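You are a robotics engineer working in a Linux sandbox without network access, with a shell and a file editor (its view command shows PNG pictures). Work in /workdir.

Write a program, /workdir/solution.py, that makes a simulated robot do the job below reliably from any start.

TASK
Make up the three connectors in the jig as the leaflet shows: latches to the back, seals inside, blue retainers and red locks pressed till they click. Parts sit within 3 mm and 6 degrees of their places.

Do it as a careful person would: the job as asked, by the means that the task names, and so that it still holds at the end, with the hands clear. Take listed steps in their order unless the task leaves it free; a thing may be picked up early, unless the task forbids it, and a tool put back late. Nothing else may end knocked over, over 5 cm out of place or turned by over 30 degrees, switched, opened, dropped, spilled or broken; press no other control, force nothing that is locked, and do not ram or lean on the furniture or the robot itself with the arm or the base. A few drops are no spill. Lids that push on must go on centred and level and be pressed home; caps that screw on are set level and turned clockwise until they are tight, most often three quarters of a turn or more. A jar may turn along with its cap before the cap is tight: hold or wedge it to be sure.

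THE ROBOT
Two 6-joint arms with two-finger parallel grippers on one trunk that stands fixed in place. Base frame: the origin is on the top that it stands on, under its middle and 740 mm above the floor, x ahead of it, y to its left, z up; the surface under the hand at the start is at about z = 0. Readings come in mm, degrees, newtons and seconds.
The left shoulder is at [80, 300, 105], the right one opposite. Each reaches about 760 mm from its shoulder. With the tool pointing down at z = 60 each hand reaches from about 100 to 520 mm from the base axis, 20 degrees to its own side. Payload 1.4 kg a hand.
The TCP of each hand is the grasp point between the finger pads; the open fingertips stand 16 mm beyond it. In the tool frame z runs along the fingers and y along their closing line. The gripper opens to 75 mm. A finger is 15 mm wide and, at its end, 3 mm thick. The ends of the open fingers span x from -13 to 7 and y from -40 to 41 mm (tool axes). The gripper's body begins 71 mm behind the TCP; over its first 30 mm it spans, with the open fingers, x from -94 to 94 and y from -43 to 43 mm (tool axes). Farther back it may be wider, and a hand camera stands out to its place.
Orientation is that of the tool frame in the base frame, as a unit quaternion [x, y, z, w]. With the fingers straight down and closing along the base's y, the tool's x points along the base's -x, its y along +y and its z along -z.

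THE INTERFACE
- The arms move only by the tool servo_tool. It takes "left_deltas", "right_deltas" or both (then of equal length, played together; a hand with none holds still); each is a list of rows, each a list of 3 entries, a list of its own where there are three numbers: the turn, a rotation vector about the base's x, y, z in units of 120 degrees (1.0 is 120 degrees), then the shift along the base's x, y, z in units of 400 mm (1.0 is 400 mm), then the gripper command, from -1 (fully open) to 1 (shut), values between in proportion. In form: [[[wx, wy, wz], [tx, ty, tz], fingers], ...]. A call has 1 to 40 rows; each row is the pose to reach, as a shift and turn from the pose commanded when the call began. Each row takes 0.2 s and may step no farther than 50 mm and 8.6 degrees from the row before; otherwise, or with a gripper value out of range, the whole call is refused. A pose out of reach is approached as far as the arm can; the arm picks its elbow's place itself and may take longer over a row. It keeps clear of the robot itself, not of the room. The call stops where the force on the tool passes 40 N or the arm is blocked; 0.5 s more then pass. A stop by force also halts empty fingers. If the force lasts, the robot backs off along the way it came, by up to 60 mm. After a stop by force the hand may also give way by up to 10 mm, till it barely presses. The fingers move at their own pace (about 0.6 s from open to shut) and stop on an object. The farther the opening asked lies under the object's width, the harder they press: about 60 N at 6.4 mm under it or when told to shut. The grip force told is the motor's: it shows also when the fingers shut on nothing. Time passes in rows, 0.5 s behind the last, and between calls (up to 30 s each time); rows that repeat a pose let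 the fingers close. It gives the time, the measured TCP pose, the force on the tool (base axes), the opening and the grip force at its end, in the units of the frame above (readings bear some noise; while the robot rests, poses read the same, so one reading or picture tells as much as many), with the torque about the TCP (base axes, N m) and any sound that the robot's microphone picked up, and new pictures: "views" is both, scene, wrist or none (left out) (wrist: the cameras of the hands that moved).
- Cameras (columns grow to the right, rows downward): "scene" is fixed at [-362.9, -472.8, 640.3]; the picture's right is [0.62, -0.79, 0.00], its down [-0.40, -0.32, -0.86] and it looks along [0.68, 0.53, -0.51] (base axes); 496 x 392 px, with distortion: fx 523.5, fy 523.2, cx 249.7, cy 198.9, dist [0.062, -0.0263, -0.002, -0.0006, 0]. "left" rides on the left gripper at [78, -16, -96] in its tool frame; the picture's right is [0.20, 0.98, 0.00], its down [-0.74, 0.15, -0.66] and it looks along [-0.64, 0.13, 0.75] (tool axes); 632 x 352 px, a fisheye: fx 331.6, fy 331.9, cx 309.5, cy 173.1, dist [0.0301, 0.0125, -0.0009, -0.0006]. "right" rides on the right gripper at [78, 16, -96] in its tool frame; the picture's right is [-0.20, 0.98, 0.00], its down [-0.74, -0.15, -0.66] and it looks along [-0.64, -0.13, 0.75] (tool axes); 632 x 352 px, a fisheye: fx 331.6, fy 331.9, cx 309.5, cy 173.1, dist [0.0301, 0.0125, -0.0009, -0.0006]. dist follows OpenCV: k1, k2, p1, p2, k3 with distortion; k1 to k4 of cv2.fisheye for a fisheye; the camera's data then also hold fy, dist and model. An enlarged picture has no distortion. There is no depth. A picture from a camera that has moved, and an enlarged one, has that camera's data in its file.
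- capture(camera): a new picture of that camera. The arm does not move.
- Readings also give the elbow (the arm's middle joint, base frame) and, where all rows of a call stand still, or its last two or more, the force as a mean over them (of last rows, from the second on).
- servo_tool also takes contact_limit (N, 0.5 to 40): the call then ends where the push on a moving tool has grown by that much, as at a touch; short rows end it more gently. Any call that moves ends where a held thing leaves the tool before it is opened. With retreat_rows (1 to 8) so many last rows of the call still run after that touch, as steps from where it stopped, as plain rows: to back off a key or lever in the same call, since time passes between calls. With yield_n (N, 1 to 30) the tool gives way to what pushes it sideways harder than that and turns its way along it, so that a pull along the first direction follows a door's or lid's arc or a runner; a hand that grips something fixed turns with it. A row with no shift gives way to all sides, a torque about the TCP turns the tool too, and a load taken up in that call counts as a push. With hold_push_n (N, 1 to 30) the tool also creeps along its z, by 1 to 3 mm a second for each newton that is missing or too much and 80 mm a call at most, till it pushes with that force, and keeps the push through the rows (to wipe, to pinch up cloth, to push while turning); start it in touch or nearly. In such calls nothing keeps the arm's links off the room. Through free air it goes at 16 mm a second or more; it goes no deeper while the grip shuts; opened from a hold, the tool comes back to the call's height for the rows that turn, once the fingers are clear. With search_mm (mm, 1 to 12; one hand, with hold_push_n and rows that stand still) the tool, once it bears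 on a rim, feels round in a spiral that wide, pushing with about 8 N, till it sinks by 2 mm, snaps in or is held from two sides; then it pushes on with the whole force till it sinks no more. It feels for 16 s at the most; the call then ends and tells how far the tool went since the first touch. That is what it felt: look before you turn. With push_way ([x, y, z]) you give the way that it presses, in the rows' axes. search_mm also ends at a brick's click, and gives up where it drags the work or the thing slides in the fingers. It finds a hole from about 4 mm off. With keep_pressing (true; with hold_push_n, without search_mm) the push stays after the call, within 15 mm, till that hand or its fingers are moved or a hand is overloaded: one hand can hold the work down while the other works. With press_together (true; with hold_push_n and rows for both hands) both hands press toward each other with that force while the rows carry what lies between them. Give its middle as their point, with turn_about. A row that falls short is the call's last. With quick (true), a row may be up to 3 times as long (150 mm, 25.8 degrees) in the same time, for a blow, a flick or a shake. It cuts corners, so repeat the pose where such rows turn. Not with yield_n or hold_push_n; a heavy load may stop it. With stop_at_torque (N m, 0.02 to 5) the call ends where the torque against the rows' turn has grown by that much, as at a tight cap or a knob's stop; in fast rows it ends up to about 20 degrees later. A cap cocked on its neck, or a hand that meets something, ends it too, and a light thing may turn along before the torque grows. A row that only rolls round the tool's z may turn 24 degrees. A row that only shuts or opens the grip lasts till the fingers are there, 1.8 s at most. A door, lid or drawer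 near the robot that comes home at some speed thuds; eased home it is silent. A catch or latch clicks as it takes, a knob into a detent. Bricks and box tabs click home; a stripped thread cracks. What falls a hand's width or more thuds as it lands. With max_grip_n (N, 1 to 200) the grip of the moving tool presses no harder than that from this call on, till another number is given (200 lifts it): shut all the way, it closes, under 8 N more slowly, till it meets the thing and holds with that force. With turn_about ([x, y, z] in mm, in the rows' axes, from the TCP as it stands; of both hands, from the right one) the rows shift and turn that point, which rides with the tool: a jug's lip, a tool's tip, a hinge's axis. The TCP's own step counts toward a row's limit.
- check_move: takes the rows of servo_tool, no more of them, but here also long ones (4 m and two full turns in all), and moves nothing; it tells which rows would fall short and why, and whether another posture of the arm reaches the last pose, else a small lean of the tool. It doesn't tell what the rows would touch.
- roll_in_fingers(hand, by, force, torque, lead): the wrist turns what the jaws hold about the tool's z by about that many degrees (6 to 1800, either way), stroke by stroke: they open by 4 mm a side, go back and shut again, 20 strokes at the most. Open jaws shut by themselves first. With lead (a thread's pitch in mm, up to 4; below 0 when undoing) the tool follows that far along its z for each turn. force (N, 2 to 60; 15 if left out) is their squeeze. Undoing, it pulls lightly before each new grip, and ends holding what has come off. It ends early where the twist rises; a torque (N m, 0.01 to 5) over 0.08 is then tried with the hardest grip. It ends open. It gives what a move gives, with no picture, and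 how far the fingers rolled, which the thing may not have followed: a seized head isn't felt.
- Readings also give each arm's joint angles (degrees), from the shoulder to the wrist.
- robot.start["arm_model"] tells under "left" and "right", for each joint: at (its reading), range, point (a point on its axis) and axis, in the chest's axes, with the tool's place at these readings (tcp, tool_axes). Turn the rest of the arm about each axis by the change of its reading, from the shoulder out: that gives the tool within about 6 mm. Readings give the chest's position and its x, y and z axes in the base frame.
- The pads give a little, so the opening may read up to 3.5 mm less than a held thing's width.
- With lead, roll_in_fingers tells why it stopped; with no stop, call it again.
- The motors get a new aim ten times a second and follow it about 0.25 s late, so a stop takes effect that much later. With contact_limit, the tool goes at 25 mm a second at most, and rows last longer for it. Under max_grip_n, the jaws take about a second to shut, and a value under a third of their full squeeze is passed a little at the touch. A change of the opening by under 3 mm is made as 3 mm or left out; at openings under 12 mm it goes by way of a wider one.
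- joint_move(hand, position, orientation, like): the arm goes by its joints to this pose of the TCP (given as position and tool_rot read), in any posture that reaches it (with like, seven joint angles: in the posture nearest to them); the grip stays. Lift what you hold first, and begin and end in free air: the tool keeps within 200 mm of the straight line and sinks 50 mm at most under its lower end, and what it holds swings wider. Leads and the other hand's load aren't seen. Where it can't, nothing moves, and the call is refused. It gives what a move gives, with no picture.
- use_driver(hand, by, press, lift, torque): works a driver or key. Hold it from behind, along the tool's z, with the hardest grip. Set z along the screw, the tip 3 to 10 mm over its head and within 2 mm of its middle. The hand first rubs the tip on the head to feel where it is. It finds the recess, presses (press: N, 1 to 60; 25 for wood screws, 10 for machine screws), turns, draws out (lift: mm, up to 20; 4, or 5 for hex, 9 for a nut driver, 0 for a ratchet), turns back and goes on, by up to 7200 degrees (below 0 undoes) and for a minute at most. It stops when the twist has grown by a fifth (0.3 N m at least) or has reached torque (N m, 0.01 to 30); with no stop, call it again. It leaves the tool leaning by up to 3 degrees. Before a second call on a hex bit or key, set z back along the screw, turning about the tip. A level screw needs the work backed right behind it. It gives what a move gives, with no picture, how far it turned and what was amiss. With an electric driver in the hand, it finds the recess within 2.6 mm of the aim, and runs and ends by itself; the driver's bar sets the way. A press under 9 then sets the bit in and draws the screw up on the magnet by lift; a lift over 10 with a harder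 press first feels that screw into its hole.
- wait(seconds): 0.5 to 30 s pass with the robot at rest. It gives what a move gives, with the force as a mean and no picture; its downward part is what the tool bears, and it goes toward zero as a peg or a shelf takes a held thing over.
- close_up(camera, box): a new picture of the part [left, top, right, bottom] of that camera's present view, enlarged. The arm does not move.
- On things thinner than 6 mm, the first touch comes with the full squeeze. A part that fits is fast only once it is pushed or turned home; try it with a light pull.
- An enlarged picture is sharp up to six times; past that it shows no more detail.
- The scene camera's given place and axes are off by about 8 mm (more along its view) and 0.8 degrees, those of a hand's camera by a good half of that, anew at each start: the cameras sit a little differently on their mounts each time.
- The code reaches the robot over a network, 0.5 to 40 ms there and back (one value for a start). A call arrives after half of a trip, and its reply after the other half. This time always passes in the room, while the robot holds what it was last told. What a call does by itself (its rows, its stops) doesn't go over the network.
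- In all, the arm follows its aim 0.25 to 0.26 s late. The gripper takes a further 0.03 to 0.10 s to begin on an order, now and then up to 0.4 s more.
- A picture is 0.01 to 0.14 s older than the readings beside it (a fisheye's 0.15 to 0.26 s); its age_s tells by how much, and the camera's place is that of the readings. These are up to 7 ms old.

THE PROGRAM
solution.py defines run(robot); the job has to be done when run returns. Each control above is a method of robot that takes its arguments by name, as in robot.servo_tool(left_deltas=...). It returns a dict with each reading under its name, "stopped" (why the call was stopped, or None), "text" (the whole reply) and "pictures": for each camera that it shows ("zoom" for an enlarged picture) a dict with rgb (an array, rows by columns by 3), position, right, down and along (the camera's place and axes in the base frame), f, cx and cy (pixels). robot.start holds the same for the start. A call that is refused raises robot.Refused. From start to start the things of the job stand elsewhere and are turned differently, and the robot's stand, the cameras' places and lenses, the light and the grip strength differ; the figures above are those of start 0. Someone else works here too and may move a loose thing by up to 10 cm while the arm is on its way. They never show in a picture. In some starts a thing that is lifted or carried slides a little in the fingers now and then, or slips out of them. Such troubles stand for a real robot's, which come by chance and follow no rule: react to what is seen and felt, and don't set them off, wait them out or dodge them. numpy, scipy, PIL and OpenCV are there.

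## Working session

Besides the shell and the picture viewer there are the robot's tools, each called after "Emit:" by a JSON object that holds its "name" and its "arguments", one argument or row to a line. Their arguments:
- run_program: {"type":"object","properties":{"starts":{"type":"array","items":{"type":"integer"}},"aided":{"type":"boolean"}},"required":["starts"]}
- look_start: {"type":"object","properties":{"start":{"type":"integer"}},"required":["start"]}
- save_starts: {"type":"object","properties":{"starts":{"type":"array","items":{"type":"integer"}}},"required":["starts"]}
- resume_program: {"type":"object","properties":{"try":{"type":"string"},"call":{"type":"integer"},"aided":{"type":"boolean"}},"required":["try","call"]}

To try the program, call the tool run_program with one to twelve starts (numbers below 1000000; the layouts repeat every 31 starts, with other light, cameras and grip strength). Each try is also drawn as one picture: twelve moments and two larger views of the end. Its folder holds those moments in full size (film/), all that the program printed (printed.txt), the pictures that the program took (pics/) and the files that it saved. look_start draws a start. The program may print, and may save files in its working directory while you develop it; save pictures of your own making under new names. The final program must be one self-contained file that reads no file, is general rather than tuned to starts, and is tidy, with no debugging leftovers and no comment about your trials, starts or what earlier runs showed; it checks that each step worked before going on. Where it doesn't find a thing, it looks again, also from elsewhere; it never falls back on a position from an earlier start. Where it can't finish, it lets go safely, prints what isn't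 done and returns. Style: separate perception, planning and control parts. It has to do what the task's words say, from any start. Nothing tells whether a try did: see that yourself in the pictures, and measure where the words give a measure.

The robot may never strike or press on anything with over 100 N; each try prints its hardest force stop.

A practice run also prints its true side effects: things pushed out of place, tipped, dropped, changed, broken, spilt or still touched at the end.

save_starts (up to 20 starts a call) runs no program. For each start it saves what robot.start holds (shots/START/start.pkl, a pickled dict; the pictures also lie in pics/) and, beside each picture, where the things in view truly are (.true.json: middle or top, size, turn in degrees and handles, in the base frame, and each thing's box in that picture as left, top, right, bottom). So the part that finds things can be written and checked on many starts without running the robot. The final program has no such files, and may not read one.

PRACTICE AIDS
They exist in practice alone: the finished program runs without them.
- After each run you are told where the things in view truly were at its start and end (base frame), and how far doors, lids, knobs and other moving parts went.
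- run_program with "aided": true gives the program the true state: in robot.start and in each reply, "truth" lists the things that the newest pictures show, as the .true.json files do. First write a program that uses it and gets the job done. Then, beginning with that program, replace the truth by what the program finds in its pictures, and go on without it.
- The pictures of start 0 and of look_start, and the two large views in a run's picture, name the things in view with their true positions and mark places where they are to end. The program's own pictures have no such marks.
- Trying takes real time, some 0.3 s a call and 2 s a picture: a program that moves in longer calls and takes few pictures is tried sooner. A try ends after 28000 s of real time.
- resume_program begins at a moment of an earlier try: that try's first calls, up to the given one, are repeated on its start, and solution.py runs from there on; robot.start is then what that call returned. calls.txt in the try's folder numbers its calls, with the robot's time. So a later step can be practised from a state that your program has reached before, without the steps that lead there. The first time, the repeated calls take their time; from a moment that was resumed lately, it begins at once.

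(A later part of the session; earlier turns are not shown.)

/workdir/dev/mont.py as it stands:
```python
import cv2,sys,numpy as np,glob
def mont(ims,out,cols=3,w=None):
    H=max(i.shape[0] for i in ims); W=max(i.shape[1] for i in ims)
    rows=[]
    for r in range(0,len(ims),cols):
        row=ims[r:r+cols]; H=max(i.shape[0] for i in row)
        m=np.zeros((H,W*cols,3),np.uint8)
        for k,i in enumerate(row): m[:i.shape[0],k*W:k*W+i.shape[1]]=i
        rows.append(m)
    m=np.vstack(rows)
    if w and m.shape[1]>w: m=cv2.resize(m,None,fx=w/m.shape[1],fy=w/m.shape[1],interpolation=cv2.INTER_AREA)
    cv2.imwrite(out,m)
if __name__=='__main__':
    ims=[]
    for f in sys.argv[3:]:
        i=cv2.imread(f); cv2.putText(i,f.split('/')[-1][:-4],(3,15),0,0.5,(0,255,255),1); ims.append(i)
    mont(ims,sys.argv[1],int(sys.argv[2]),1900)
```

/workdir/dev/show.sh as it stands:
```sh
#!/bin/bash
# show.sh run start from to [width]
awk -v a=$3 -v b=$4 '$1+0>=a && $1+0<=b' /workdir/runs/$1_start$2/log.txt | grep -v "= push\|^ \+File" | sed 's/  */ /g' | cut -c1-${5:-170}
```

```bash
cd /workdir; grep -n "TROUBLE\|# plan\|> calibrate\|< calibrate\|  !" runs/034_start36/log.txt | sed 's/  */ /g' | cut -c1-230 | head -70
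```

```text
10: 861 0.0 # plan None (left, [[ 0.16 0.98 0.06]
21: 866 1104.7 ! servo_tool None ["left hand out of reach, approached as far as the arm can: row 1 (row 1: the arm would meet the robot's body; short by 4.0 mm and 1.0 degrees)"] ['left hand out of reach, approached as far as the 
22: 866 1104.7 # TROUBLE the left arm was stopped: out of reach
34: 905 1107.7 # plan None (left, [[-0.14 0.98 -0.1 ]
46: 916 1128.8 ! servo_tool None ["left hand out of reach, approached as far as the arm can: row 9 (row 9: the arm would meet the robot's body; short by 3.0 mm and 1.0 degrees)"] ['left hand out of reach, approached as far as the 
47: 916 1128.8 # TROUBLE the left arm was stopped: out of reach
50: 917 1129.6 ! servo_tool None ["left hand out of reach, approached as far as the arm can: row 1 (row 1: the arm would meet the robot's body; short by 5.0 mm and 1.0 degrees)"] ['left hand out of reach, approached as far as the 
51: 917 1129.6 # TROUBLE in recover the left arm was stopped: out of reach
62: 956 1132.8 # plan None (left, [[-0.14 0.98 -0.1 ]
74: 966 1154.6 ! servo_tool None ["left hand out of reach, approached as far as the arm can: row 1 (row 1: the arm would meet the robot's body; short by 4.0 mm and 0.0 degrees)"] ['left hand out of reach, approached as far as the 
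75: 966 1154.6 # TROUBLE the left arm was stopped: out of reach
78: 967 1155.3 ! servo_tool None ["left hand out of reach, approached as far as the arm can: row 1 (row 1: the arm would meet the robot's body; short by 11.0 mm and 2.0 degrees)"] ['left hand out of reach, approached as far as the
79: 967 1155.3 # TROUBLE in recover the left arm was stopped: out of reach
90: 970 1158.4 # plan None (right, [[-0.94 -0.32 -0.12]
93: 973 1172.5 > calibrate right
117:1050 1278.3 ! servo_tool None ["right hand out of reach, approached as far as the arm can: row 6 (row 6: the arm would meet the robot's body; short by 4.0 mm and 0.0 degrees)"] ['right hand out of reach, approached as far as t
118:1050 1278.3 # TROUBLE the right arm was stopped: out of reach
121:1051 1279.1 ! servo_tool None ["right hand out of reach, approached as far as the arm can: row 1 (row 1: the arm would meet the robot's body; short by 5.0 mm and 1.0 degrees)"] ['right hand out of reach, approached as far as t
122:1051 1279.1 # TROUBLE in recover the right arm was stopped: out of reach
124:1052 1279.8 ! servo_tool None ["right hand out of reach, approached as far as the arm can: row 1 (row 1: the arm would meet the robot's body; short by 6.0 mm and 1.0 degrees)"] ['right hand out of reach, approached as far as t
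125:1052 1279.8 # TROUBLE in recover the right arm was stopped: out of reach
127:1053 1280.6 ! servo_tool None ["right hand out of reach, approached as far as the arm can: row 1 (row 1: the arm would meet the robot's body; short by 7.0 mm and 1.0 degrees)"] ['right hand out of reach, approached as far as t
128:1053 1280.6 # TROUBLE in recover the right arm was stopped: out of reach
129:1054 1282.3 ! servo_tool None ['the left upper arm leant on something, up to 12 N'] ['the left upper arm leant on something, up to 12 N']
135:1068 1282.3 # plan (left, <[110.4 216.8 20.6] yaw177.1 z[-0.56 0.03 -0.83]>, 74.00, <[287.7 386.9 4.2] yaw26.9 z[ 0.45 -0.89 0. ]>) None
148:1082 1311.6 ! servo_tool None ["left hand out of reach, approached as far as the arm can: row 1 (row 1: the arm would meet the robot's body; short by 9.0 mm and 1.0 degrees)"] ['left hand out of reach, approached as far as the
149:1082 1311.6 # TROUBLE the left arm was stopped: out of reach
152:1083 1312.3 ! servo_tool None ["left hand out of reach, approached as far as the arm can: row 1 (row 1: the arm would meet the robot's body; short by 7.0 mm and 1.0 degrees)"] ['left hand out of reach, approached as far as the
153:1083 1312.3 # TROUBLE in recover the left arm was stopped: out of reach
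155:1084 1313.0 ! servo_tool None ["left hand out of reach, approached as far as the arm can: row 1 (row 1: the arm would meet the robot's body; short by 5.0 mm and 0.0 degrees)"] ['left hand out of reach, approached as far as the
156:1084 1313.0 # TROUBLE in recover the left arm was stopped: out of reach
158:1085 1313.8 ! servo_tool None ["left hand out of reach, approached as far as the arm can: row 1 (row 1: the arm would meet the robot's body; short by 6.0 mm and 0.0 degrees)"] ['left hand out of reach, approached as far as the
159:1085 1313.8 # TROUBLE in recover the left arm was stopped: out of reach
168:1087 1315.7 # plan None (right, [[-0.94 -0.12 0.32]
178:1095 1336.3 # TROUBLE the small lock is no longer where it was
182:1097 1340.6 ! servo_tool None ['the left upper arm leant on something, up to 6 N'] ['the left upper arm leant on something, up to 6 N']
192:1113 1340.6 # plan None (right, [[-0.88 0.34 -0.32]
199:1114 1352.3 ! servo_tool None ['the left upper arm leant on something, up to 11 N'] ['the left upper arm leant on something, up to 11 N']
201:1116 1354.2 ! servo_tool None ["right hand out of reach, approached as far as the arm can: row 7 (row 7: the arm would meet the robot's body; short by 6.0 mm and 9.0 degrees)"] ['right hand out of reach, approached as far as t
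202:1116 1354.2 # TROUBLE the right arm was stopped: out of reach
214:1157 1357.3 # plan None (right, [[-0.41 -0.87 0.29]
225:1163 1375.0 ! servo_tool None ["right hand out of reach, approached as far as the arm can: row 5 (row 5: the arm would meet the robot's body; short by 7.0 mm and 0.0 degrees)"] ['right hand out of reach, approached as far as t
226:1163 1375.0 # TROUBLE the right arm was stopped: out of reach
238:1231 1378.3 # plan None (right, [[ 0.41 -0.87 -0.29]
246:1235 1394.8 ! servo_tool None ["right hand out of reach, approached as far as the arm can: row 13 (row 13: the arm would meet the robot's body; short by 4.0 mm and 0.0 degrees)"] ['right hand out of reach, approached as far as
247:1235 1394.8 # TROUBLE the right arm was stopped: out of reach
259:1310 1398.1 # plan None (right, [[-0.88 -0.34 0.32]
270:1318 1421.1 ! servo_tool None ["right hand out of reach, approached as far as the arm can: row 5 (row 5: the arm would meet the robot's body; short by 7.0 mm and 0.0 degrees)"] ['right hand out of reach, approached as far as t
271:1318 1421.1 # TROUBLE the right arm was stopped: out of reach
283:1402 1424.1 # plan None (right, [[ 0.14 -0.98 -0.1 ]
294:1408 1442.0 ! servo_tool None ["right hand out of reach, approached as far as the arm can: row 5 (row 5: the arm would meet the robot's body; short by 4.0 mm and 0.0 degrees)"] ['right hand out of reach, approached as far as t
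295:1408 1442.0 # TROUBLE the right arm was stopped: out of reach
307:1490 1445.2 # plan None (right, [[ 0.14 -0.98 -0.1 ]
315:1495 1459.5 ! servo_tool None ["right hand out of reach, approached as far as the arm can: row 7 (row 7: the arm would meet the robot's body; short by 7.0 mm and 0.0 degrees)"] ['right hand out of reach, approached as far as t
316:1495 1459.5 # TROUBLE the right arm was stopped: out of reach
328:1579 1462.8 # plan None (right, [[-0.72 -0.64 0.26]
339:1586 1485.5 ! servo_tool None ["right hand out of reach, approached as far as the arm can: row 5 (row 5: the arm would meet the robot's body; short by 6.0 mm and 0.0 degrees)"] ['right hand out of reach, approached as far as t
340:1586 1485.5 # TROUBLE the right arm was stopped: out of reach
352:1673 1488.5 # plan None (right, [[-0.94 0.34 0. ]
363:1679 1505.7 ! servo_tool None ["right hand out of reach, approached as far as the arm can: row 5 (row 5: the arm would meet the robot's body; short by 4.0 mm and 0.0 degrees)"] ['right hand out of reach, approached as far as t
364:1679 1505.7 # TROUBLE the right arm was stopped: out of reach
367:1680 1506.4 ! servo_tool None ["right hand out of reach, approached as far as the arm can: row 1 (row 1: the arm would meet the robot's body; short by 6.0 mm and 1.0 degrees)"] ['right hand out of reach, approached as far as t
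368:1680 1506.4 # TROUBLE in recover the right arm was stopped: out of reach
370:1681 1507.1 ! servo_tool None ["right hand out of reach, approached as far as the arm can: row 1 (row 1: the arm would meet the robot's body; short by 5.0 mm and 1.0 degrees)"] ['right hand out of reach, approached as far as t
371:1681 1507.1 # TROUBLE in recover the right arm was stopped: out of reach
373:1682 1507.8 ! servo_tool None ["right hand out of reach, approached as far as the arm can: row 1 (row 1: the arm would meet the robot's body; short by 8.0 mm and 1.0 degrees)"] ['right hand out of reach, approached as far as t
374:1682 1507.8 # TROUBLE in recover the right arm was stopped: out of reach
383:1772 1509.3 # plan None (right, [[ 0.41 -0.87 -0.29]
391:1776 1522.1 ! servo_tool None ["right hand out of reach, approached as far as the arm can: row 1 (row 1: the arm would meet the robot's body; short by 6.0 mm and 0.0 degrees)"] ['right hand out of reach, approached as far as t
392:1776 1522.1 # TROUBLE the right arm was stopped: out of reach
```

View /workdir/runs/034_start36/film.png

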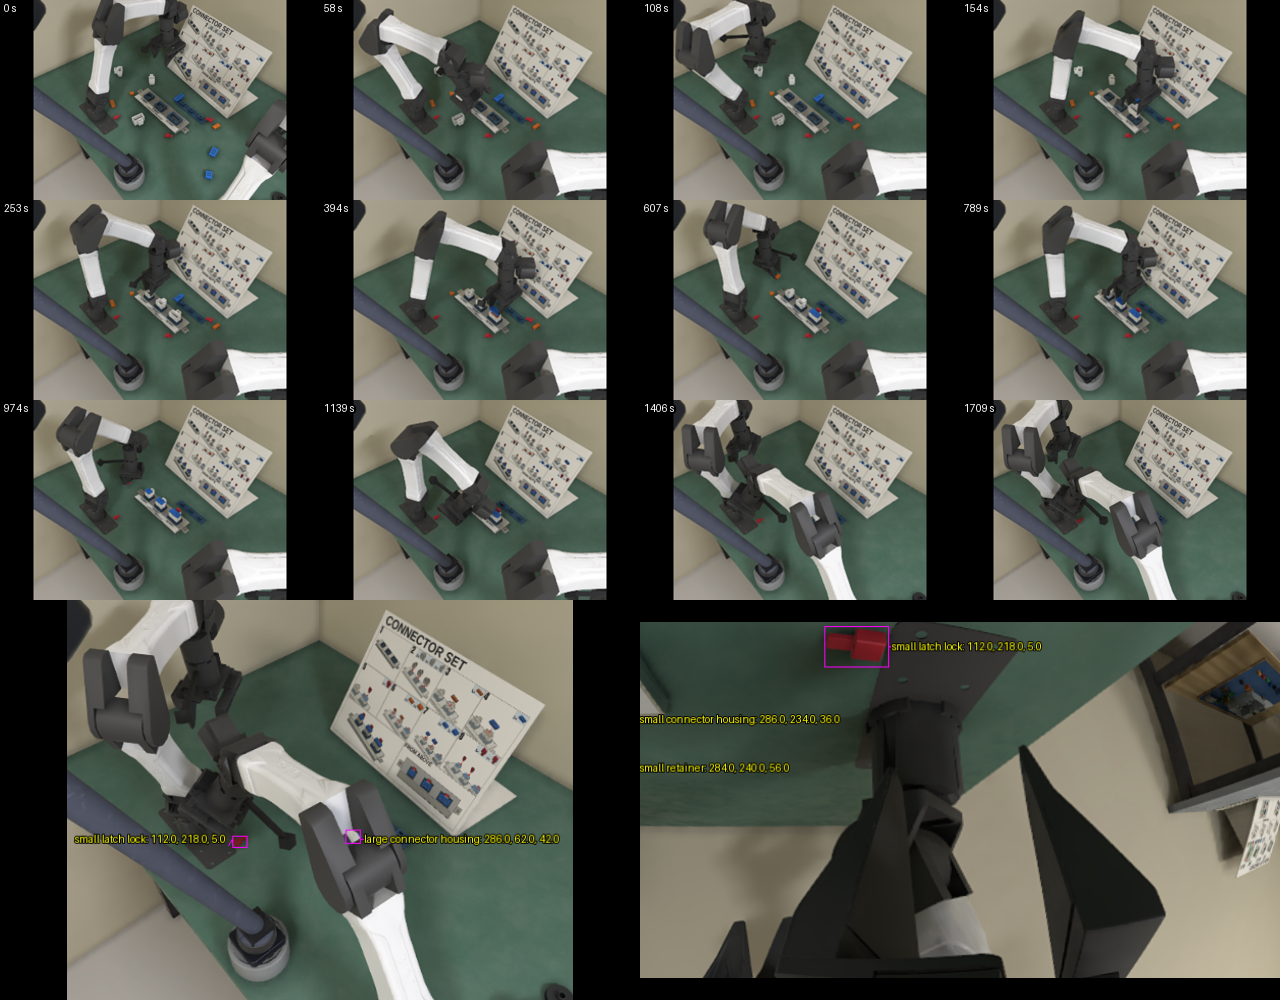

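```bash
cd /workdir; ls runs/034_start36 runs/034_start36/pics | head -30; cat runs/034_start36/printed.txt; dev/show.sh 034 36 960 1100 200 | grep -v "ov[0-9]* track jig" | head -90
```

```text
runs/034_start36:
calls.txt
film
film.png
log.txt
ov
pics
printed.txt
solution.py
state_820.pkl

runs/034_start36/pics:
1020_zoom.json
1020_zoom.png
1037_right.json
1037_right.png
1038_zoom.json
1038_zoom.png
1042_right.json
1042_right.png
1043_zoom.json
1043_zoom.png
1048_right.json
1048_right.png
1049_zoom.json
1049_zoom.png
1055_right.json
1055_right.png
1056_zoom.json
1056_zoom.png
<run_path>.Trouble: the small lock could not be fitted: the right arm was stopped: out of reach
 961 1144.1 ov3 track lock0 Fit(0.98/31 <[126. 239. 6.2] yaw-93.4 z[-1. 0.06 -0. ]>)
 961 1144.1 < locate <[126. 239. 6.2] yaw-93.4 z[-1. 0.06 -0. ]> ([113.0, 240.0, 5.0], -93.0, 90) hand z [-0.1 0.56 -0.82]
 961 1144.1 < come_over <[126. 239. 6.2] yaw-93.4 z[-1. 0.06 -0. ]>
 965 1153.9 = settle [1.66 1.47 2.7 ] [ 1.05 0.29 -0.55] P [144.6 250.1 27.8] F [4.2, 0.7, 5.5] w 74.2 0.1
 966 1154.6 ! servo_tool None ["left hand out of reach, approached as far as the arm can: row 1 (row 1: the arm would meet the robot's body; short by 4.0 mm and 0.0 degrees)"] ['left hand out of reach
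 966 1154.6 # TROUBLE the left arm was stopped: out of reach
 966 1154.6 > recover
 966 1154.6 > clear_hand left 0
 967 1155.3 ! servo_tool None ["left hand out of reach, approached as far as the arm can: row 1 (row 1: the arm would meet the robot's body; short by 11.0 mm and 2.0 degrees)"] ['left hand out of reac
 967 1155.3 # TROUBLE in recover the left arm was stopped: out of reach
 967 1155.3 > clear_hand left 0.30
 968 1156.9 = lift P [144.6 240.4 48.4] F [-0.4, 0.1, -0.9] w 74.5 0.1
 969 1158.4 = set_fingers P [144.1 240. 48.3] F [-0.45, -0.89, -2.09] w 50.4 0.0
 969 1158.4 > fetch (lock, 0)
 969 1158.4 > survey ((lock, 0))
 969 1158.4 > choose function (lock, 0)
 969 1158.4 > choose function (lock, 0)
 970 1158.4 < choose (right, [[-0.94 -0.32 -0.12]
 970 1158.4 # plan None (right, [[-0.94 -0.32 -0.12]
 973 1172.5 > calibrate right
1043 1263.8 > drag right (lock, 0) [[-0.94 -0.32 -0.12]
1043 1263.8 > come_over right (lock, 0) <[108.9 235.6 25.3] yaw-160.0 z[-0.12 0.32 -0.94]> 30
1044 1266.4 = set_fingers P [214.9 104.7 152.8] F [0.74, -4.11, -1.61] w 29.5 0.1
1048 1273.3 ov18 track lock0 Fit(0.98/72 <[126.6 239.3 6.5] yaw-93.1 z[-1. 0.05 0.01]>)
1048 1273.3 < locate <[126.6 239.3 6.5] yaw-93.1 z[-1. 0.05 0.01]> ([113.0, 240.0, 5.0], -93.0, 90) hand z [-0.1 0.33 -0.94]
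1048 1273.3 < come_over <[126.6 239.3 6.5] yaw-93.1 z[-1. 0.05 0.01]>
1049 1276.6 = set_fingers P [107.9 242.1 55.6] F [-1.44, -3.42, -0.9] w 0.0 19.9
1050 1278.3 ! servo_tool None ["right hand out of reach, approached as far as the arm can: row 6 (row 6: the arm would meet the robot's body; short by 4.0 mm and 0.0 degrees)"] ['right hand out of rea
1050 1278.3 # TROUBLE the right arm was stopped: out of reach
1050 1278.3 > recover
1050 1278.3 > clear_hand right 0
1051 1279.1 ! servo_tool None ["right hand out of reach, approached as far as the arm can: row 1 (row 1: the arm would meet the robot's body; short by 5.0 mm and 1.0 degrees)"] ['right hand out of rea
1051 1279.1 # TROUBLE in recover the right arm was stopped: out of reach
1051 1279.1 > clear_hand right 0.30
1052 1279.8 ! servo_tool None ["right hand out of reach, approached as far as the arm can: row 1 (row 1: the arm would meet the robot's body; short by 6.0 mm and 1.0 degrees)"] ['right hand out of rea
1052 1279.8 # TROUBLE in recover the right arm was stopped: out of reach
1052 1279.8 > clear_hand right 0.80
1053 1280.6 ! servo_tool None ["right hand out of reach, approached as far as the arm can: row 1 (row 1: the arm would meet the robot's body; short by 7.0 mm and 1.0 degrees)"] ['right hand out of rea
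1053 1280.6 # TROUBLE in recover the right arm was stopped: out of reach
1054 1282.3 ! servo_tool None ['the left upper arm leant on something, up to 12 N'] ['the left upper arm leant on something, up to 12 N']
1054 1282.3 = set_fingers P [112.7 233.8 29. ] F [0.04, -5.91, 0.31] w 59.8 0.1
1054 1282.3 > fetch (lock, 0)
1054 1282.3 > survey ((lock, 0))
1054 1282.3 > choose function (lock, 0)
1068 1282.3 < choose (left, Grasp, <[287.7 386.9 4.2] yaw26.9 z[ 0.45 -0.89 0. ]>)
1068 1282.3 # plan (left, <[110.4 216.8 20.6] yaw177.1 z[-0.56 0.03 -0.83]>, 74.00, <[287.7 386.9 4.2] yaw26.9 z[ 0.45 -0.89 0. ]>) None
1072 1295.1 > pick left (lock, 0)
1072 1295.1 > come_over left (lock, 0) <[110.4 216.8 20.6] yaw177.1 z[-0.56 0.03 -0.83]> 74.00
1073 1296.6 = set_fingers P [181.6 399.5 144.5] F [-0.59, -1.82, -1.61] w 74.5 0.0
1076 1299.6 ov19 track lock0 Fit(0.98/52 <[124.6 238.9 6.5] yaw-93.0 z[-1. 0.05 0.01]>)
1076 1299.6 < locate <[124.6 238.9 6.5] yaw-93.0 z[-1. 0.05 0.01]> ([113.0, 240.0, 5.0], -93.0, 90) hand z [-0.56 0.04 -0.83]
1076 1299.6 < come_over <[124.6 238.9 6.5] yaw-93.0 z[-1. 0.05 0.01]>
1077 1302.2 = settle [-0.57 0.99 0.2 ] [-0.18 0.33 0.05] P [100.7 217.7 19.8] F [1.3, 0.6, 1.9] w 74.5 0.1
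1078 1303.7 = descend [-0.44 1.27 0.4 ] [-0.07 0.33 0.02] P [100.8 218. 10.1] F [1.0, 1.3, 1.0] w 74.5 0.1
1079 1303.7 ov20 track lock0 Fit(0.98/66 <[125. 238.3 6.7] yaw-93.5 z[-1. 0.06 -0.01]>)
1079 1303.7 < locate <[125. 238.3 6.7] yaw-93.5 z[-1. 0.06 -0.01]> ([113.0, 240.0, 5.0], -93.0, 90) hand z [-0.56 0.03 -0.83]
1080 1304.7 = relax P [100.6 217.7 10.1] F [-0.4, 0.0, 0.1] w 74.5 0.2
1081 1310.8 = set_fingers P [100.6 217.6 10.2] F [0.35, 0.11, -0.56] w 13.7 14.6
1082 1311.6 ! servo_tool None ["left hand out of reach, approached as far as the arm can: row 1 (row 1: the arm would meet the robot's body; short by 9.0 mm and 1.0 degrees)"] ['left hand out of reach
1082 1311.6 # TROUBLE the left arm was stopped: out of reach
1082 1311.6 > recover
1082 1311.6 > clear_hand left 0
1083 1312.3 ! servo_tool None ["left hand out of reach, approached as far as the arm can: row 1 (row 1: the arm would meet the robot's body; short by 7.0 mm and 1.0 degrees)"] ['left hand out of reach
1083 1312.3 # TROUBLE in recover the left arm was stopped: out of reach
1083 1312.3 > clear_hand left 0.30
1084 1313.0 ! servo_tool None ["left hand out of reach, approached as far as the arm can: row 1 (row 1: the arm would meet the robot's body; short by 5.0 mm and 0.0 degrees)"] ['left hand out of reach
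1084 1313.0 # TROUBLE in recover the left arm was stopped: out of reach
1084 1313.0 > clear_hand left 0.80
1085 1313.8 ! servo_tool None ["left hand out of reach, approached as far as the arm can: row 1 (row 1: the arm would meet the robot's body; short by 6.0 mm and 0.0 degrees)"] ['left hand out of reach
1085 1313.8 # TROUBLE in recover the left arm was stopped: out of reach
1086 1315.7 = set_fingers P [100.6 217.7 10.3] F [0.5, -0.22, -1.68] w 59.4 0.0
1086 1315.7 > fetch (lock, 0)
1086 1315.7 > survey ((lock, 0))
1086 1315.7 > choose function (lock, 0)
1086 1315.7 > choose function (lock, 0)
1087 1315.7 < choose (right, [[-0.94 -0.12 0.32]
1087 1315.7 # plan None (right, [[-0.94 -0.12 0.32]
1090 1327.0 > drag right (lock, 0) [[-0.94 -0.12 0.32]
1090 1327.0 > come_over right (lock, 0) <[106. 234. 27.1] yaw180.0 z[ 0.32 0.34 -0.88]> 30
1091 1328.5 = set_fingers P [ 186. -392.4 138.2] F [1.34, -0.23, 0.23] w 29.9 0.0
1095 1336.3 ov21 track lock0 Fit(0.17/46 <[133.1 219.4 7.6] yaw-93.4 z[-1. 0.06 -0.01]>)
1095 1336.3 ov22 track lock0 Fit(0.21/69 <[126.9 219.4 16.7] yaw-93.0 z[-0.99 0.05 -0.09]>)
1095 1336.3 # TROUBLE the small lock is no longer where it was
1095 1336.3 > recover
1095 1336.3 > clear_hand right 0
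1096 1338.2 = lift P [107.9 235.1 84.4] F [-0.1, -5.2, -3.4] w 29.9 0.0
1097 1340.6 ! servo_tool None ['the left upper arm leant on something, up to 6 N'] ['the left upper arm leant on something, up to 6 N']
1097 1340.6 = set_fingers P [109.1 231. 83. ] F [0.21, 0.64, 0.42] w 50.0 0.0
1097 1340.6 > fetch (lock, 0)
1099 1340.6 ov23 identify lock0 Fit(0.98/59 <[126.7 217. 5.4] yaw-93.5 z[-1. 0.06 0.01]>)
```

```bash
cd /workdir; ls runs/034_start36/film; grep "track jig" runs/034_start36/log.txt | cut -c1-120; python dev/mont.py tmp/m.png 3 runs/034_start36/ov/00[5-9].jpg runs/034_start36/ov/010.jpg
```

```text
00_0s.png
01_58s.png
02_108s.png
03_154s.png
04_253s.png
05_394s.png
06_607s.png
07_789s.png
08_974s.png
09_1139s.png
10_1406s.png
11_1709s.png
 979 1180.4       ov4 track jig Fit(0.53/63 <[278.2  97.5  31.7] yaw97.0 z[-0.01 -0.05  1.  ]>)
 984 1186.9       ov5 track jig Fit(0.97/105 <[273.8 154.4  12.2] yaw-88.0 z[0.01 0.01 1.  ]>)
 990 1196.3       ov6 track jig Fit(0.53/72 <[267.9 138.1  47.3] yaw89.2 z[-0.03  0.15  0.99]>)
 996 1205.5       ov7 track jig Fit(0.97/109 <[273.1 154.9  12.5] yaw-89.8 z[ 0.   -0.01  1.  ]>)
1001 1210.3       ov8 track jig Fit(0.77/102 <[269.6 154.   11.3] yaw-91.4 z[-0.05 -0.01  1.  ]>)
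1006 1214.6       ov9 track jig Fit(0.45/81 <[286.9 191.2  13.3] yaw90.1 z[-0.05  0.02  1.  ]>)
1011 1220.8       ov10 track jig Fit(0.61/113 <[265.  152.5  18. ] yaw91.1 z[-0.05  0.03  1.  ]>)
1017 1228.9       ov11 track jig Fit(0.96/113 <[273.9 153.   12.6] yaw-89.5 z[-0. -0.  1.]>)
1021 1234.9       ov12 track jig Fit(0.97/77 <[274.6 154.3  12.5] yaw-90.0 z[-0.01 -0.    1.  ]>)
1026 1243.9       ov13 track jig Fit(0.99/88 <[274.  155.8  12.6] yaw-89.5 z[ 0. -0.  1.]>)
1030 1249.3       ov14 track jig Fit(1.00/61 <[274.4 154.7  11.3] yaw-89.9 z[ 0. -0.  1.]>)
1034 1253.1       ov15 track jig Fit(0.97/80 <[273.6 154.   12. ] yaw-89.7 z[0. 0. 1.]>)
1038 1257.1       ov16 track jig Fit(0.97/120 <[273.4 155.   11.7] yaw-89.9 z[0. 0. 1.]>)
1043 1263.8       ov17 track jig Fit(0.94/106 <[274.5 153.9  12. ] yaw-89.6 z[0. 0. 1.]>)
```

View /workdir/tmp/m.png

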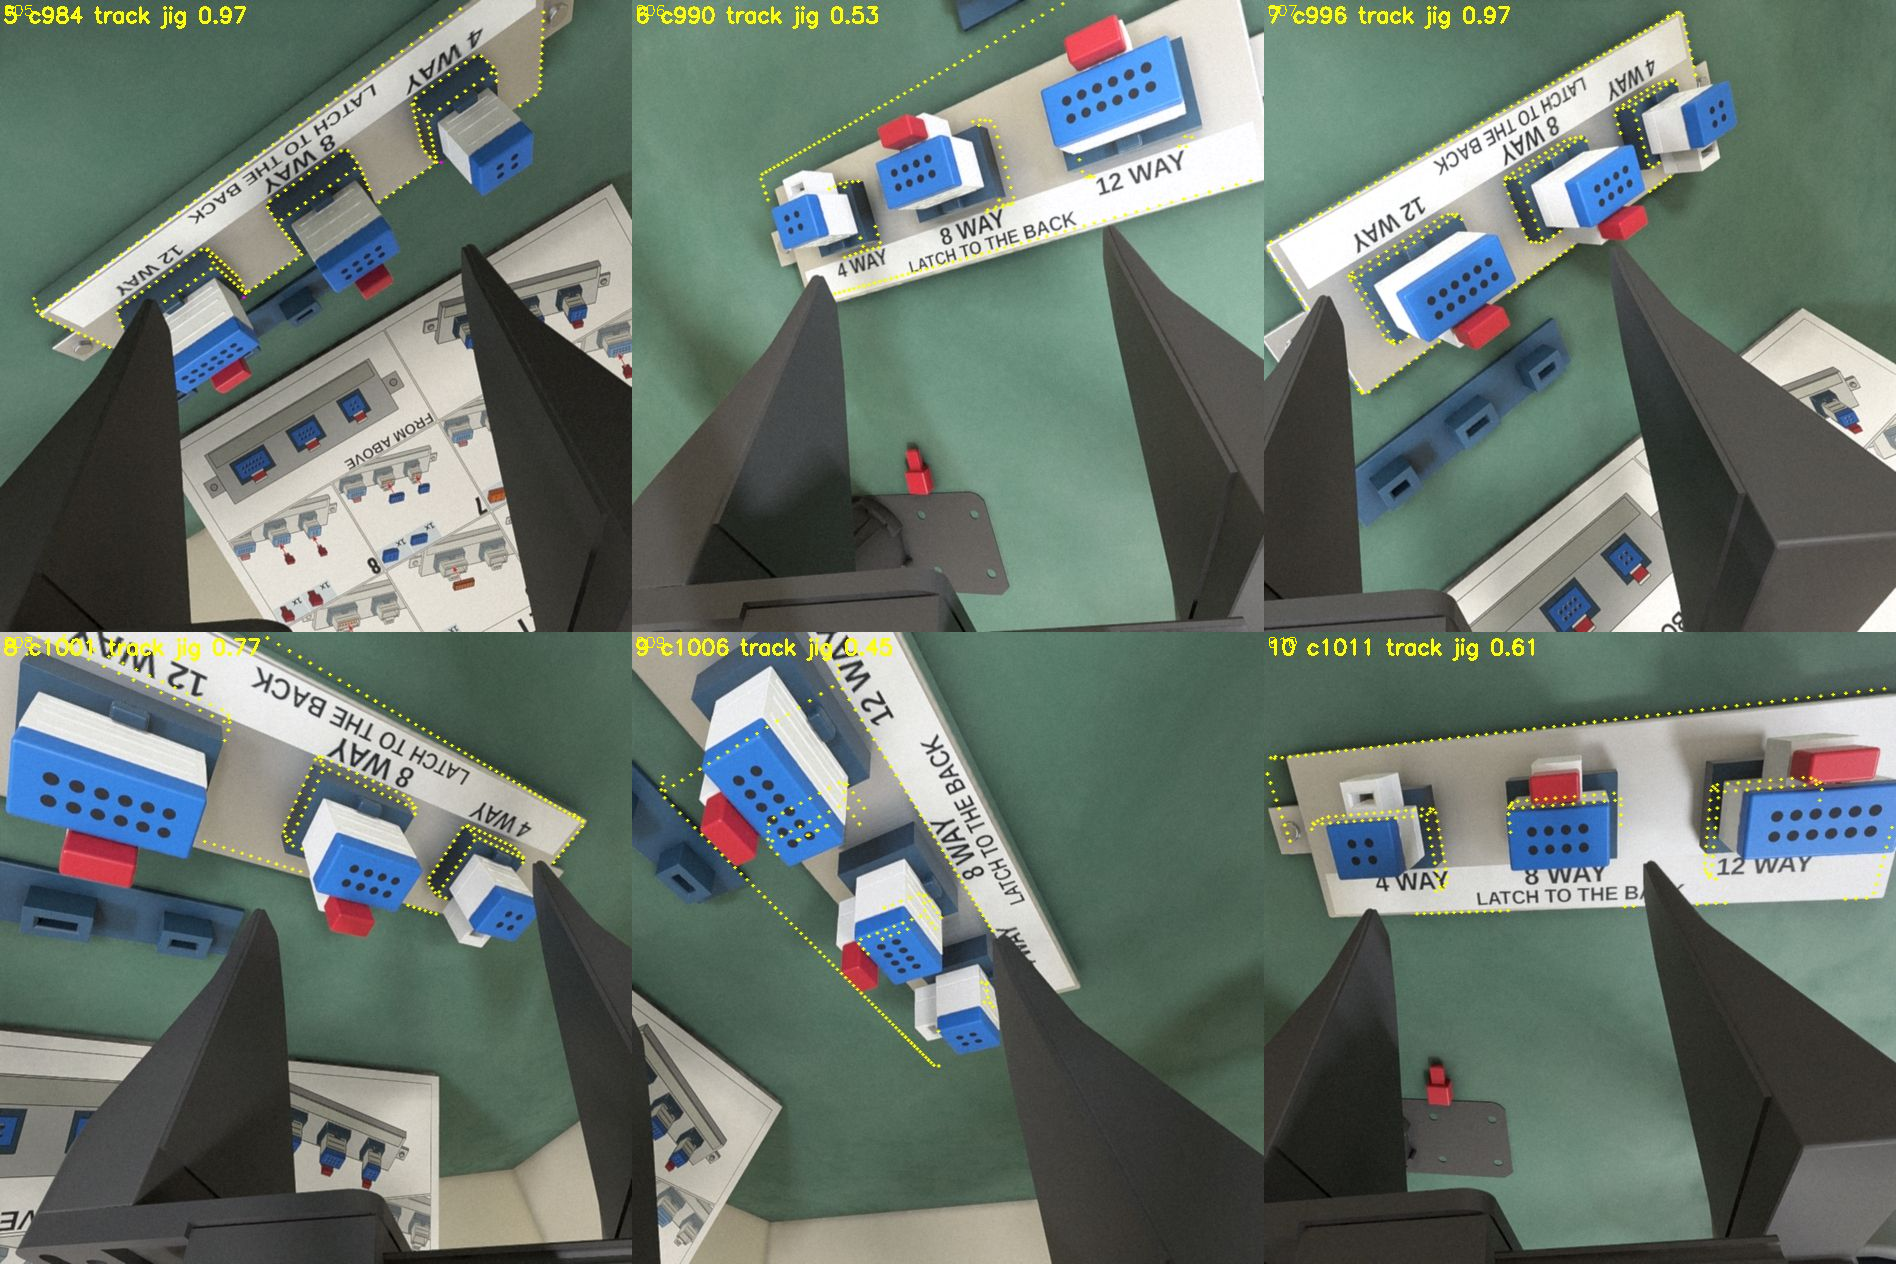

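```bash
cd /workdir; python - <<'EOF'
from PIL import Image
ims=[Image.open(f'runs/034_start36/film/{n}') for n in ('09_1139s.png','10_1406s.png','11_1709s.png')]
print([i.size for i in ims])
W=sum(i.size[0] for i in ims)
o=Image.new('RGB',(W,ims[0].size[1]))
x=0
for i in ims: o.paste(i,(x,0)); x+=i.size[0]
o.save('tmp/m.png')
EOF
dev/show.sh 034 36 1100 1780 170 | grep "come_over\|settle\|descend\|lift\|stopped\|TROUBLE\|leant" | cut -c1-150 | head -70
```

```text
[(640, 400), (640, 400), (640, 400)]
1113 1340.6 > come_over right (lock, 0) <[ 94.9 181.8 26.1] yaw160.0 z[-0.32 0.12 -0.94]> 74.00
1114 1352.3 ! servo_tool None ['the left upper arm leant on something, up to 11 N'] ['the left upper arm leant on something, up to 11 N']
1116 1354.2 # TROUBLE the right arm was stopped: out of reach
1117 1355.8 = lift P [ 97.9 192.7 81.3] F [-2.0, -8.3, -2.6] w 73.8 0.0
1157 1357.3 > come_over right (lock, 0) <[137.7 196.2 26.8] yaw-120.0 z[ 0.29 0.5 -0.82]> 74.00
1162 1373.3 < come_over <[126.6 217.8 6.6] yaw-93.1 z[-1. 0.05 0.02]>
1163 1375.0 # TROUBLE the right arm was stopped: out of reach
1164 1376.8 = lift P [145.2 201. 60. ] F [-0.4, -1.1, -2.7] w 73.8 0.1
1231 1378.3 > come_over right (lock, 0) <[ 74.9 196.8 28.2] yaw-60.0 z[-0.29 0.5 -0.82]> 74.00
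1235 1394.8 # TROUBLE the right arm was stopped: out of reach
1236 1396.6 = lift P [ 67.1 203.8 91.4] F [-0.6, -6.0, -3.1] w 73.8 0.1
1310 1398.1 > come_over right (lock, 0) <[120.4 183.4 28.5] yaw-160.0 z[ 0.32 0.12 -0.94]> 74.00
1317 1419.3 < come_over <[125.7 216.3 7. ] yaw-92.9 z[-1. 0.05 0.04]>
1318 1421.1 # TROUBLE the right arm was stopped: out of reach
1319 1422.6 = lift P [128.3 182.5 67.1] F [-1.3, -8.2, -2.7] w 73.8 0.1
1402 1424.1 > come_over right (lock, 0) <[143.7 220.5 29. ] yaw-80.0 z[-0.1 0.56 -0.82]> 74.00
1407 1440.2 < come_over <[125.4 217.5 7.1] yaw-94.1 z[-1. 0.07 0.01]>
1408 1442.0 # TROUBLE the right arm was stopped: out of reach
1409 1443.7 = lift P [145.3 229.3 61.3] F [0.0, -1.9, -1.0] w 73.8 0.1
1490 1445.2 > come_over right (lock, 0) <[ 68. 208.8 28.6] yaw-80.0 z[-0.1 0.56 -0.82]> 74.00
1495 1459.5 # TROUBLE the right arm was stopped: out of reach
1496 1461.3 = lift P [ 66.5 215.8 85.5] F [0.6, -0.9, -2.4] w 73.8 0.0
1579 1462.8 > come_over right (lock, 0) <[130.4 190.3 28.9] yaw-140.0 z[ 0.26 0.22 -0.94]> 74.00
1585 1483.6 < come_over <[124.7 217.3 6.8] yaw-93.0 z[-1. 0.05 0.02]>
1586 1485.5 # TROUBLE the right arm was stopped: out of reach
1587 1487.0 = lift P [137.7 191.3 63.3] F [-1.0, -9.0, -3.1] w 73.8 0.0
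1673 1488.5 > come_over right (lock, 0) <[ 92.7 181.8 27.4] yaw160.0 z[ 0. 0. -1.]> 74.00
1678 1503.9 < come_over <[126. 215.4 5.6] yaw-93.6 z[-1. 0.06 0.03]>
1679 1505.7 # TROUBLE the right arm was stopped: out of reach
1680 1506.4 # TROUBLE in recover the right arm was stopped: out of reach
1681 1507.1 # TROUBLE in recover the right arm was stopped: out of reach
1682 1507.8 # TROUBLE in recover the right arm was stopped: out of reach
1772 1509.3 > come_over right (lock, 0) <[140.5 232.7 27.5] yaw-60.0 z[-0.29 0.5 -0.82]> 74.00
1776 1522.1 # TROUBLE the right arm was stopped: out of reach
1777 1523.6 = lift P [ 99.9 178.7 65.1] F [-0.1, -3.2, -1.8] w 73.8 0.0
```

View /workdir/tmp/m.png

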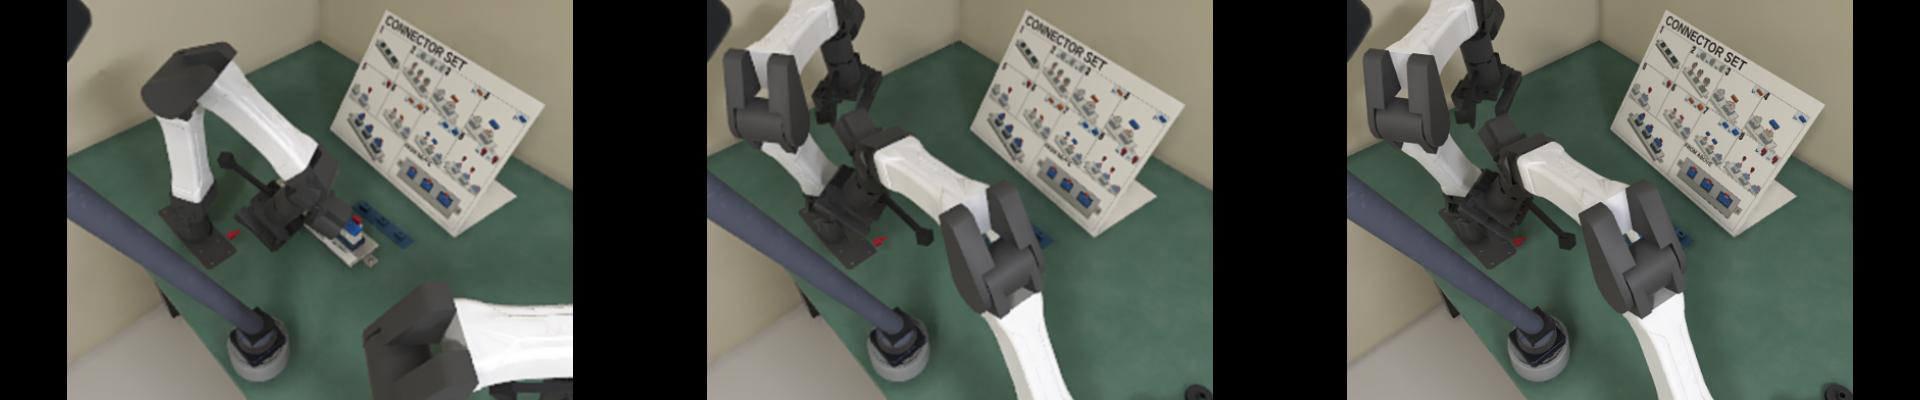

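```bash
cd /workdir; ls runs/034_start36/pics/*.png | xargs -n1 basename | tr '\n' ' '; tail -5 runs/034_start36/calls.txt; tail -22 runs/034_start36/log.txt | cut -c1-200; grep -n "F \[" runs/034_start36/log.txt | wc -l; cat dev/p2_kin.py
```

```text
1020_zoom.png 1037_right.png 1038_zoom.png 1042_right.png 1043_zoom.png 1048_right.png 1049_zoom.png 1055_right.png 1056_zoom.png 1060_right.png 1061_zoom.png 1065_right.png 1066_zoom.png 1070_right.png 1071_zoom.png 1076_right.png 1077_zoom.png 1081_zoom.png 1086_zoom.png 1090_zoom.png 1094_zoom.png 1098_zoom.png 1103_zoom.png 1109_zoom.png 1137_zoom.png 1140_zoom.png 1157_zoom.png 1160_right.png 1161_zoom.png 1224_zoom.png 1380_zoom.png 1470_zoom.png 1649_zoom.png 1742_zoom.png 2126_zoom.png 2221_zoom.png 2320_zoom.png 2395_zoom.png 2472_zoom.png 2558_zoom.png 2661_zoom.png 878_zoom.png 923_zoom.png 970_zoom.png 2593 1704.7 s servo_tool
2594 1704.7 s close_up
2595 1705.6 s servo_tool
2596 1707.3 s servo_tool
2597 1708.8 s servo_tool
2596 1705.6   > recover
2596 1705.6    > clear_hand right 0
2597 1707.3       = lift P [ 72.  203.1  80. ] F [0.1, -0.4, -2.8] w 73.8 0.1
2598 1708.8       = set_fingers P [ 71.8 203.2  80.2] F [0.17, 0.78, -2.28] w 50.0 0.0
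2598 1708.8  Traceback (most recent call last):
  File "solution.py", line 2193, in run
    try: _run(Proxy(robot))
         ~~~~^^^^^^^^^^^^^^
  File "solution.py", line 2190, in _run
    for part in [p for p in STEPS if p not in bench.scene.seated][:RESUME[1]]: job.install(part)
                                                                               ~~~~~~~~~~~^^^^^^
  File "solution.py", line 2179, in _inst
    _snapshot(self); return _install(self,part)
                            ~~~~~~~~^^^^^^^^^^^
  File "solution.py", line 2143, in g
    try: r=f(self,*a,**k)
           ~^^^^^^^^^^^^^
  File "solution.py", line 2076, in install
    raise Trouble(f"the {name_of(part)} could not be fitted: {last}")
<run_path>.Trouble: the small lock could not be fitted: the right arm was stopped: out of reach

2598 1708.8  END real 2038 cpu 240 pics 43 rss 265
75


# ======================================================================================== planning

class Chain:
    """The six turning joints of one arm."""
    JOINTS = [0, 1, 3, 4, 5, 6]

    def __init__(self, start, hand):
        model = start["arm_model"][hand]
        chest = pose(start["chest position"], np.array(start["chest axes"]).T)
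        self.home = np.array(model["at"])[self.JOINTS]
        self.limits = np.array(model["range"])[self.JOINTS]
        self.points = apply(chest, np.array(model["point"])[self.JOINTS])
        self.axes = unit(np.array(model["axis"])[self.JOINTS] @ chest[:3, :3].T)
        self.tool = chest @ pose(model["tcp"], Rotation.from_matrix(np.array(model["tool_axes"]).T).as_matrix())
        self.mirror = -np.sign(self.axes[0, 2])
        self.cross = np.cross(np.eye(3)[None], self.axes[:, None])

    def links(self, joints):
        """How each link has moved from its place at the start."""
        angles = np.radians(joints - self.home)[:, None, None]
        rots = np.eye(3) + np.sin(angles) * self.cross + (1 - np.cos(angles)) * self.cross @ self.cross
        frames, frame = [], np.eye(4)
        for rot, point in zip(rots, self.points):
            frame = frame @ pose(point - rot @ point, rot)
            frames.append(frame)
        return np.array(frames)

    def forward(self, joints):
        return self.links(joints)[-1] @ self.tool

    def jacobian(self, joints):
        """The tool's pose, and its shift and turn for a degree of each joint."""
        links = self.links(joints)
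        tool = links[-1] @ self.tool
        axes = np.einsum("jab,jb->ja", links[:, :3, :3], self.axes)
        points = np.einsum("jab,jb->ja", links[:, :3, :3], self.points) + links[:, :3, 3]
        return tool, np.c_[np.radians(np.cross(axes, tool[:3, 3] - points)), axes].T

    def solve(self, goal, seed):
        """The joints near the seed that reach the goal, or None."""
        joints, gain = np.array(seed, float), np.array([1, 1, 1, 4, 4, 4.0])
        for _ in range(30):
            tool, jacobian = self.jacobian(joints)
            error = np.concatenate(difference(goal, tool)) * gain
            if length(error) < 0.01:
                return joints
            jacobian = jacobian * gain[:, None]
            step = np.linalg.solve(jacobian.T @ jacobian + 0.02 * np.eye(6), jacobian.T @ error)
            joints += step * min(1.0, 25 / np.abs(step).max())
        return None
```

```bash
cd /workdir; grep -c REFUSED runs/034_start36/log.txt; grep REFUSED runs/034_start36/log.txt | cut -c1-200 | head; awk '$4=="joint_move"{print $1,$2,$2-p} {p=$2}' runs/034_start36/calls.txt | tail -30 | tr '\n' ';'; echo; dev/show.sh 034 36 1780 2600 170 | grep "> come_over\|settle\|descend\|lift\|TROUBLE\|leant\|servo_tool" | cut -c1-190 | head -50
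```

```text
1
 907 1116.8      REFUSED joint_move it found no way there; nothing moved
1 0.8 0.8;5 5.5 0.9;957 1142.8 0.8;970 1167.6 1;1068 1287.5 1.1;1087 1324.0 1.1;1158 1369.7 0.8;1232 1391.6 0.8;1311 1411.4 0.7;1403 1435.3 0.7;1491 1457.5 0.7;1580 1473.9 0.7;1674 1499.9 0.8;1773 1521.1 0.7;1868 1536.5 0.7;2057 1571.2 0.7;2152 1589.6 0.7;2250 1611.5 0.8;2325 1632.2 0.7;2401 1657.9 0.7;2488 1681.0 0.7;2591 1700.0 0.7;
1867 1525.1 > come_over right (lock, 0) <[117.2 180.1 26.8] yaw20.0 z[ 0.32 0.12 -0.94]> 74.00
1871 1536.5 # TROUBLE no free way for the right arm
1871 1536.5 = lift P [ 99.8 177.8 63.8] F [0.3, 2.1, 0.1] w 73.8 0.0
1961 1538.8 > come_over right (lock, 0) <[ 74.4 194.5 27.5] yaw-60.0 z[-0.29 0.5 -0.82]> 74.00
1965 1556.5 ! servo_tool None ["right hand out of reach, approached as far as the arm can: row 5 (row 5: the arm would meet the robot's body; short by 6.0 mm and 1.0 degr
1965 1556.5 # TROUBLE the right arm was stopped: out of reach
1966 1558.2 = lift P [ 68.5 199.2 90. ] F [0.3, -3.1, -2.4] w 73.8 0.0
2056 1559.7 > come_over right (lock, 0) <[143.9 219.8 27.5] yaw-80.0 z[-0.1 0.56 -0.82]> 74.00
2062 1574.9 ! servo_tool None ["right hand out of reach, approached as far as the arm can: row 5 (row 5: the arm would meet the robot's body; short by 3.0 mm and 0.0 degr
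2062 1574.9 # TROUBLE the right arm was stopped: out of reach
2063 1576.7 = lift P [145.3 226.8 57.6] F [0.5, -1.7, -2.5] w 73.8 0.1
2151 1578.2 > come_over right (lock, 0) <[119.4 183.1 28.9] yaw-160.0 z[ 0.32 0.12 -0.94]> 74.00
2157 1596.0 ! servo_tool None ["right hand out of reach, approached as far as the arm can: row 4 (row 4: the arm would meet the robot's body; short by 6.0 mm and 0.0 degr
2157 1596.0 # TROUBLE the right arm was stopped: out of reach
2158 1597.5 = lift P [126.6 183. 71.5] F [-0.6, -8.7, -3.4] w 73.8 0.0
2249 1599.0 > come_over right (lock, 0) <[ 67.1 207.7 29.3] yaw-80.0 z[-0.1 0.56 -0.82]> 74.00
2256 1617.0 ! servo_tool None ["right hand out of reach, approached as far as the arm can: row 1 (row 1: the arm would meet the robot's body; short by 16.0 mm and 1.0 deg
2256 1617.0 # TROUBLE the right arm was stopped: out of reach
2257 1618.7 = lift P [ 63.3 217.6 94.8] F [0.1, -4.6, -1.7] w 73.8 0.1
2324 1620.2 > come_over right (lock, 0) <[ 82.1 186.7 26.4] yaw140.0 z[-0.44 0.37 -0.82]> 74.00
2331 1643.5 ! servo_tool None ["right hand out of reach, approached as far as the arm can: row 3 (row 3: the arm would meet the robot's body; short by 13.0 mm and 1.0 deg
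2331 1643.5 # TROUBLE the right arm was stopped: out of reach
2332 1645.2 = lift P [ 87. 190.6 70.9] F [-0.9, -0.8, -3.6] w 73.8 0.0
2400 1646.7 > come_over right (lock, 0) <[133.9 195.7 27.5] yaw-120.0 z[ 0.29 0.5 -0.82]> 74.00
2407 1667.2 ! servo_tool None ["right hand out of reach, approached as far as the arm can: row 5 (row 5: the arm would meet the robot's body; short by 7.0 mm and 0.0 degr
2407 1667.2 # TROUBLE the right arm was stopped: out of reach
2408 1669.0 = lift P [143.5 202.4 64.3] F [1.3, 2.6, -1.5] w 73.8 0.1
2487 1670.5 > come_over right (lock, 0) <[129.4 190.4 28.1] yaw-140.0 z[ 0.26 0.22 -0.94]> 74.00
2493 1685.8 ! servo_tool None ["right hand out of reach, approached as far as the arm can: row 5 (row 5: the arm would meet the robot's body; short by 5.0 mm and 0.0 degr
2493 1685.8 # TROUBLE the right arm was stopped: out of reach
2494 1687.3 = lift P [140. 191.4 62.3] F [-0.1, -8.1, -3.1] w 73.8 0.2
2590 1688.8 > come_over right (lock, 0) <[ 75.8 195.9 28.5] yaw-60.0 z[-0.29 0.5 -0.82]> 74.00
2596 1705.6 ! servo_tool None ["right hand out of reach, approached as far as the arm can: row 1 (row 1: the arm would meet the robot's body; short by 6.0 mm and 1.0 degr
2596 1705.6 # TROUBLE the right arm was stopped: out of reach
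2597 1707.3 = lift P [ 72. 203.1 80. ] F [0.1, -0.4, -2.8] w 73.8 0.1
```

```bash
cd /workdir; python dev/mont.py tmp/m.png 2 runs/034_start36/pics/1160_right.png runs/034_start36/pics/1109_zoom.png
```

```text
(no output)
```

View /workdir/tmp/m.png

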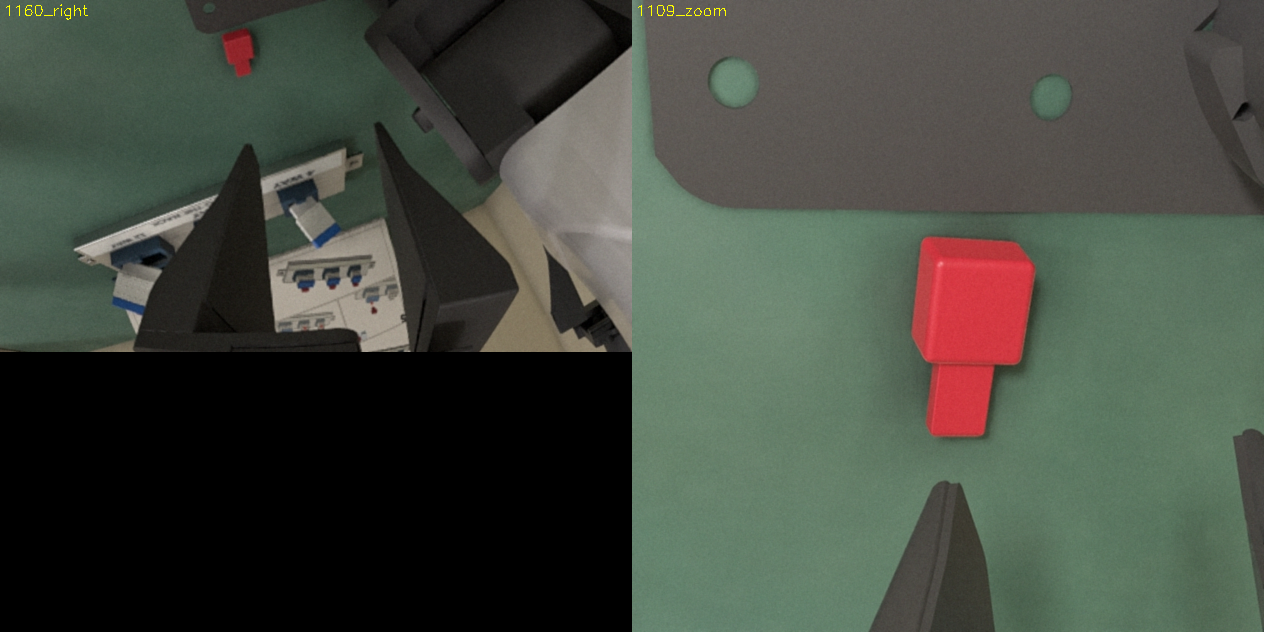

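```bash
cd /workdir; python dev/mont.py tmp/m.png 4 runs/034_start36/ov/01[1-7].jpg runs/034_start36/ov/019.jpg; python -c "
from PIL import Image
i=Image.open('/workdir/tmp/m.png'); i.resize((i.size[0]*3//4,i.size[1]*3//4)).save('/workdir/tmp/m.png')"
```

```text
(no output)
```

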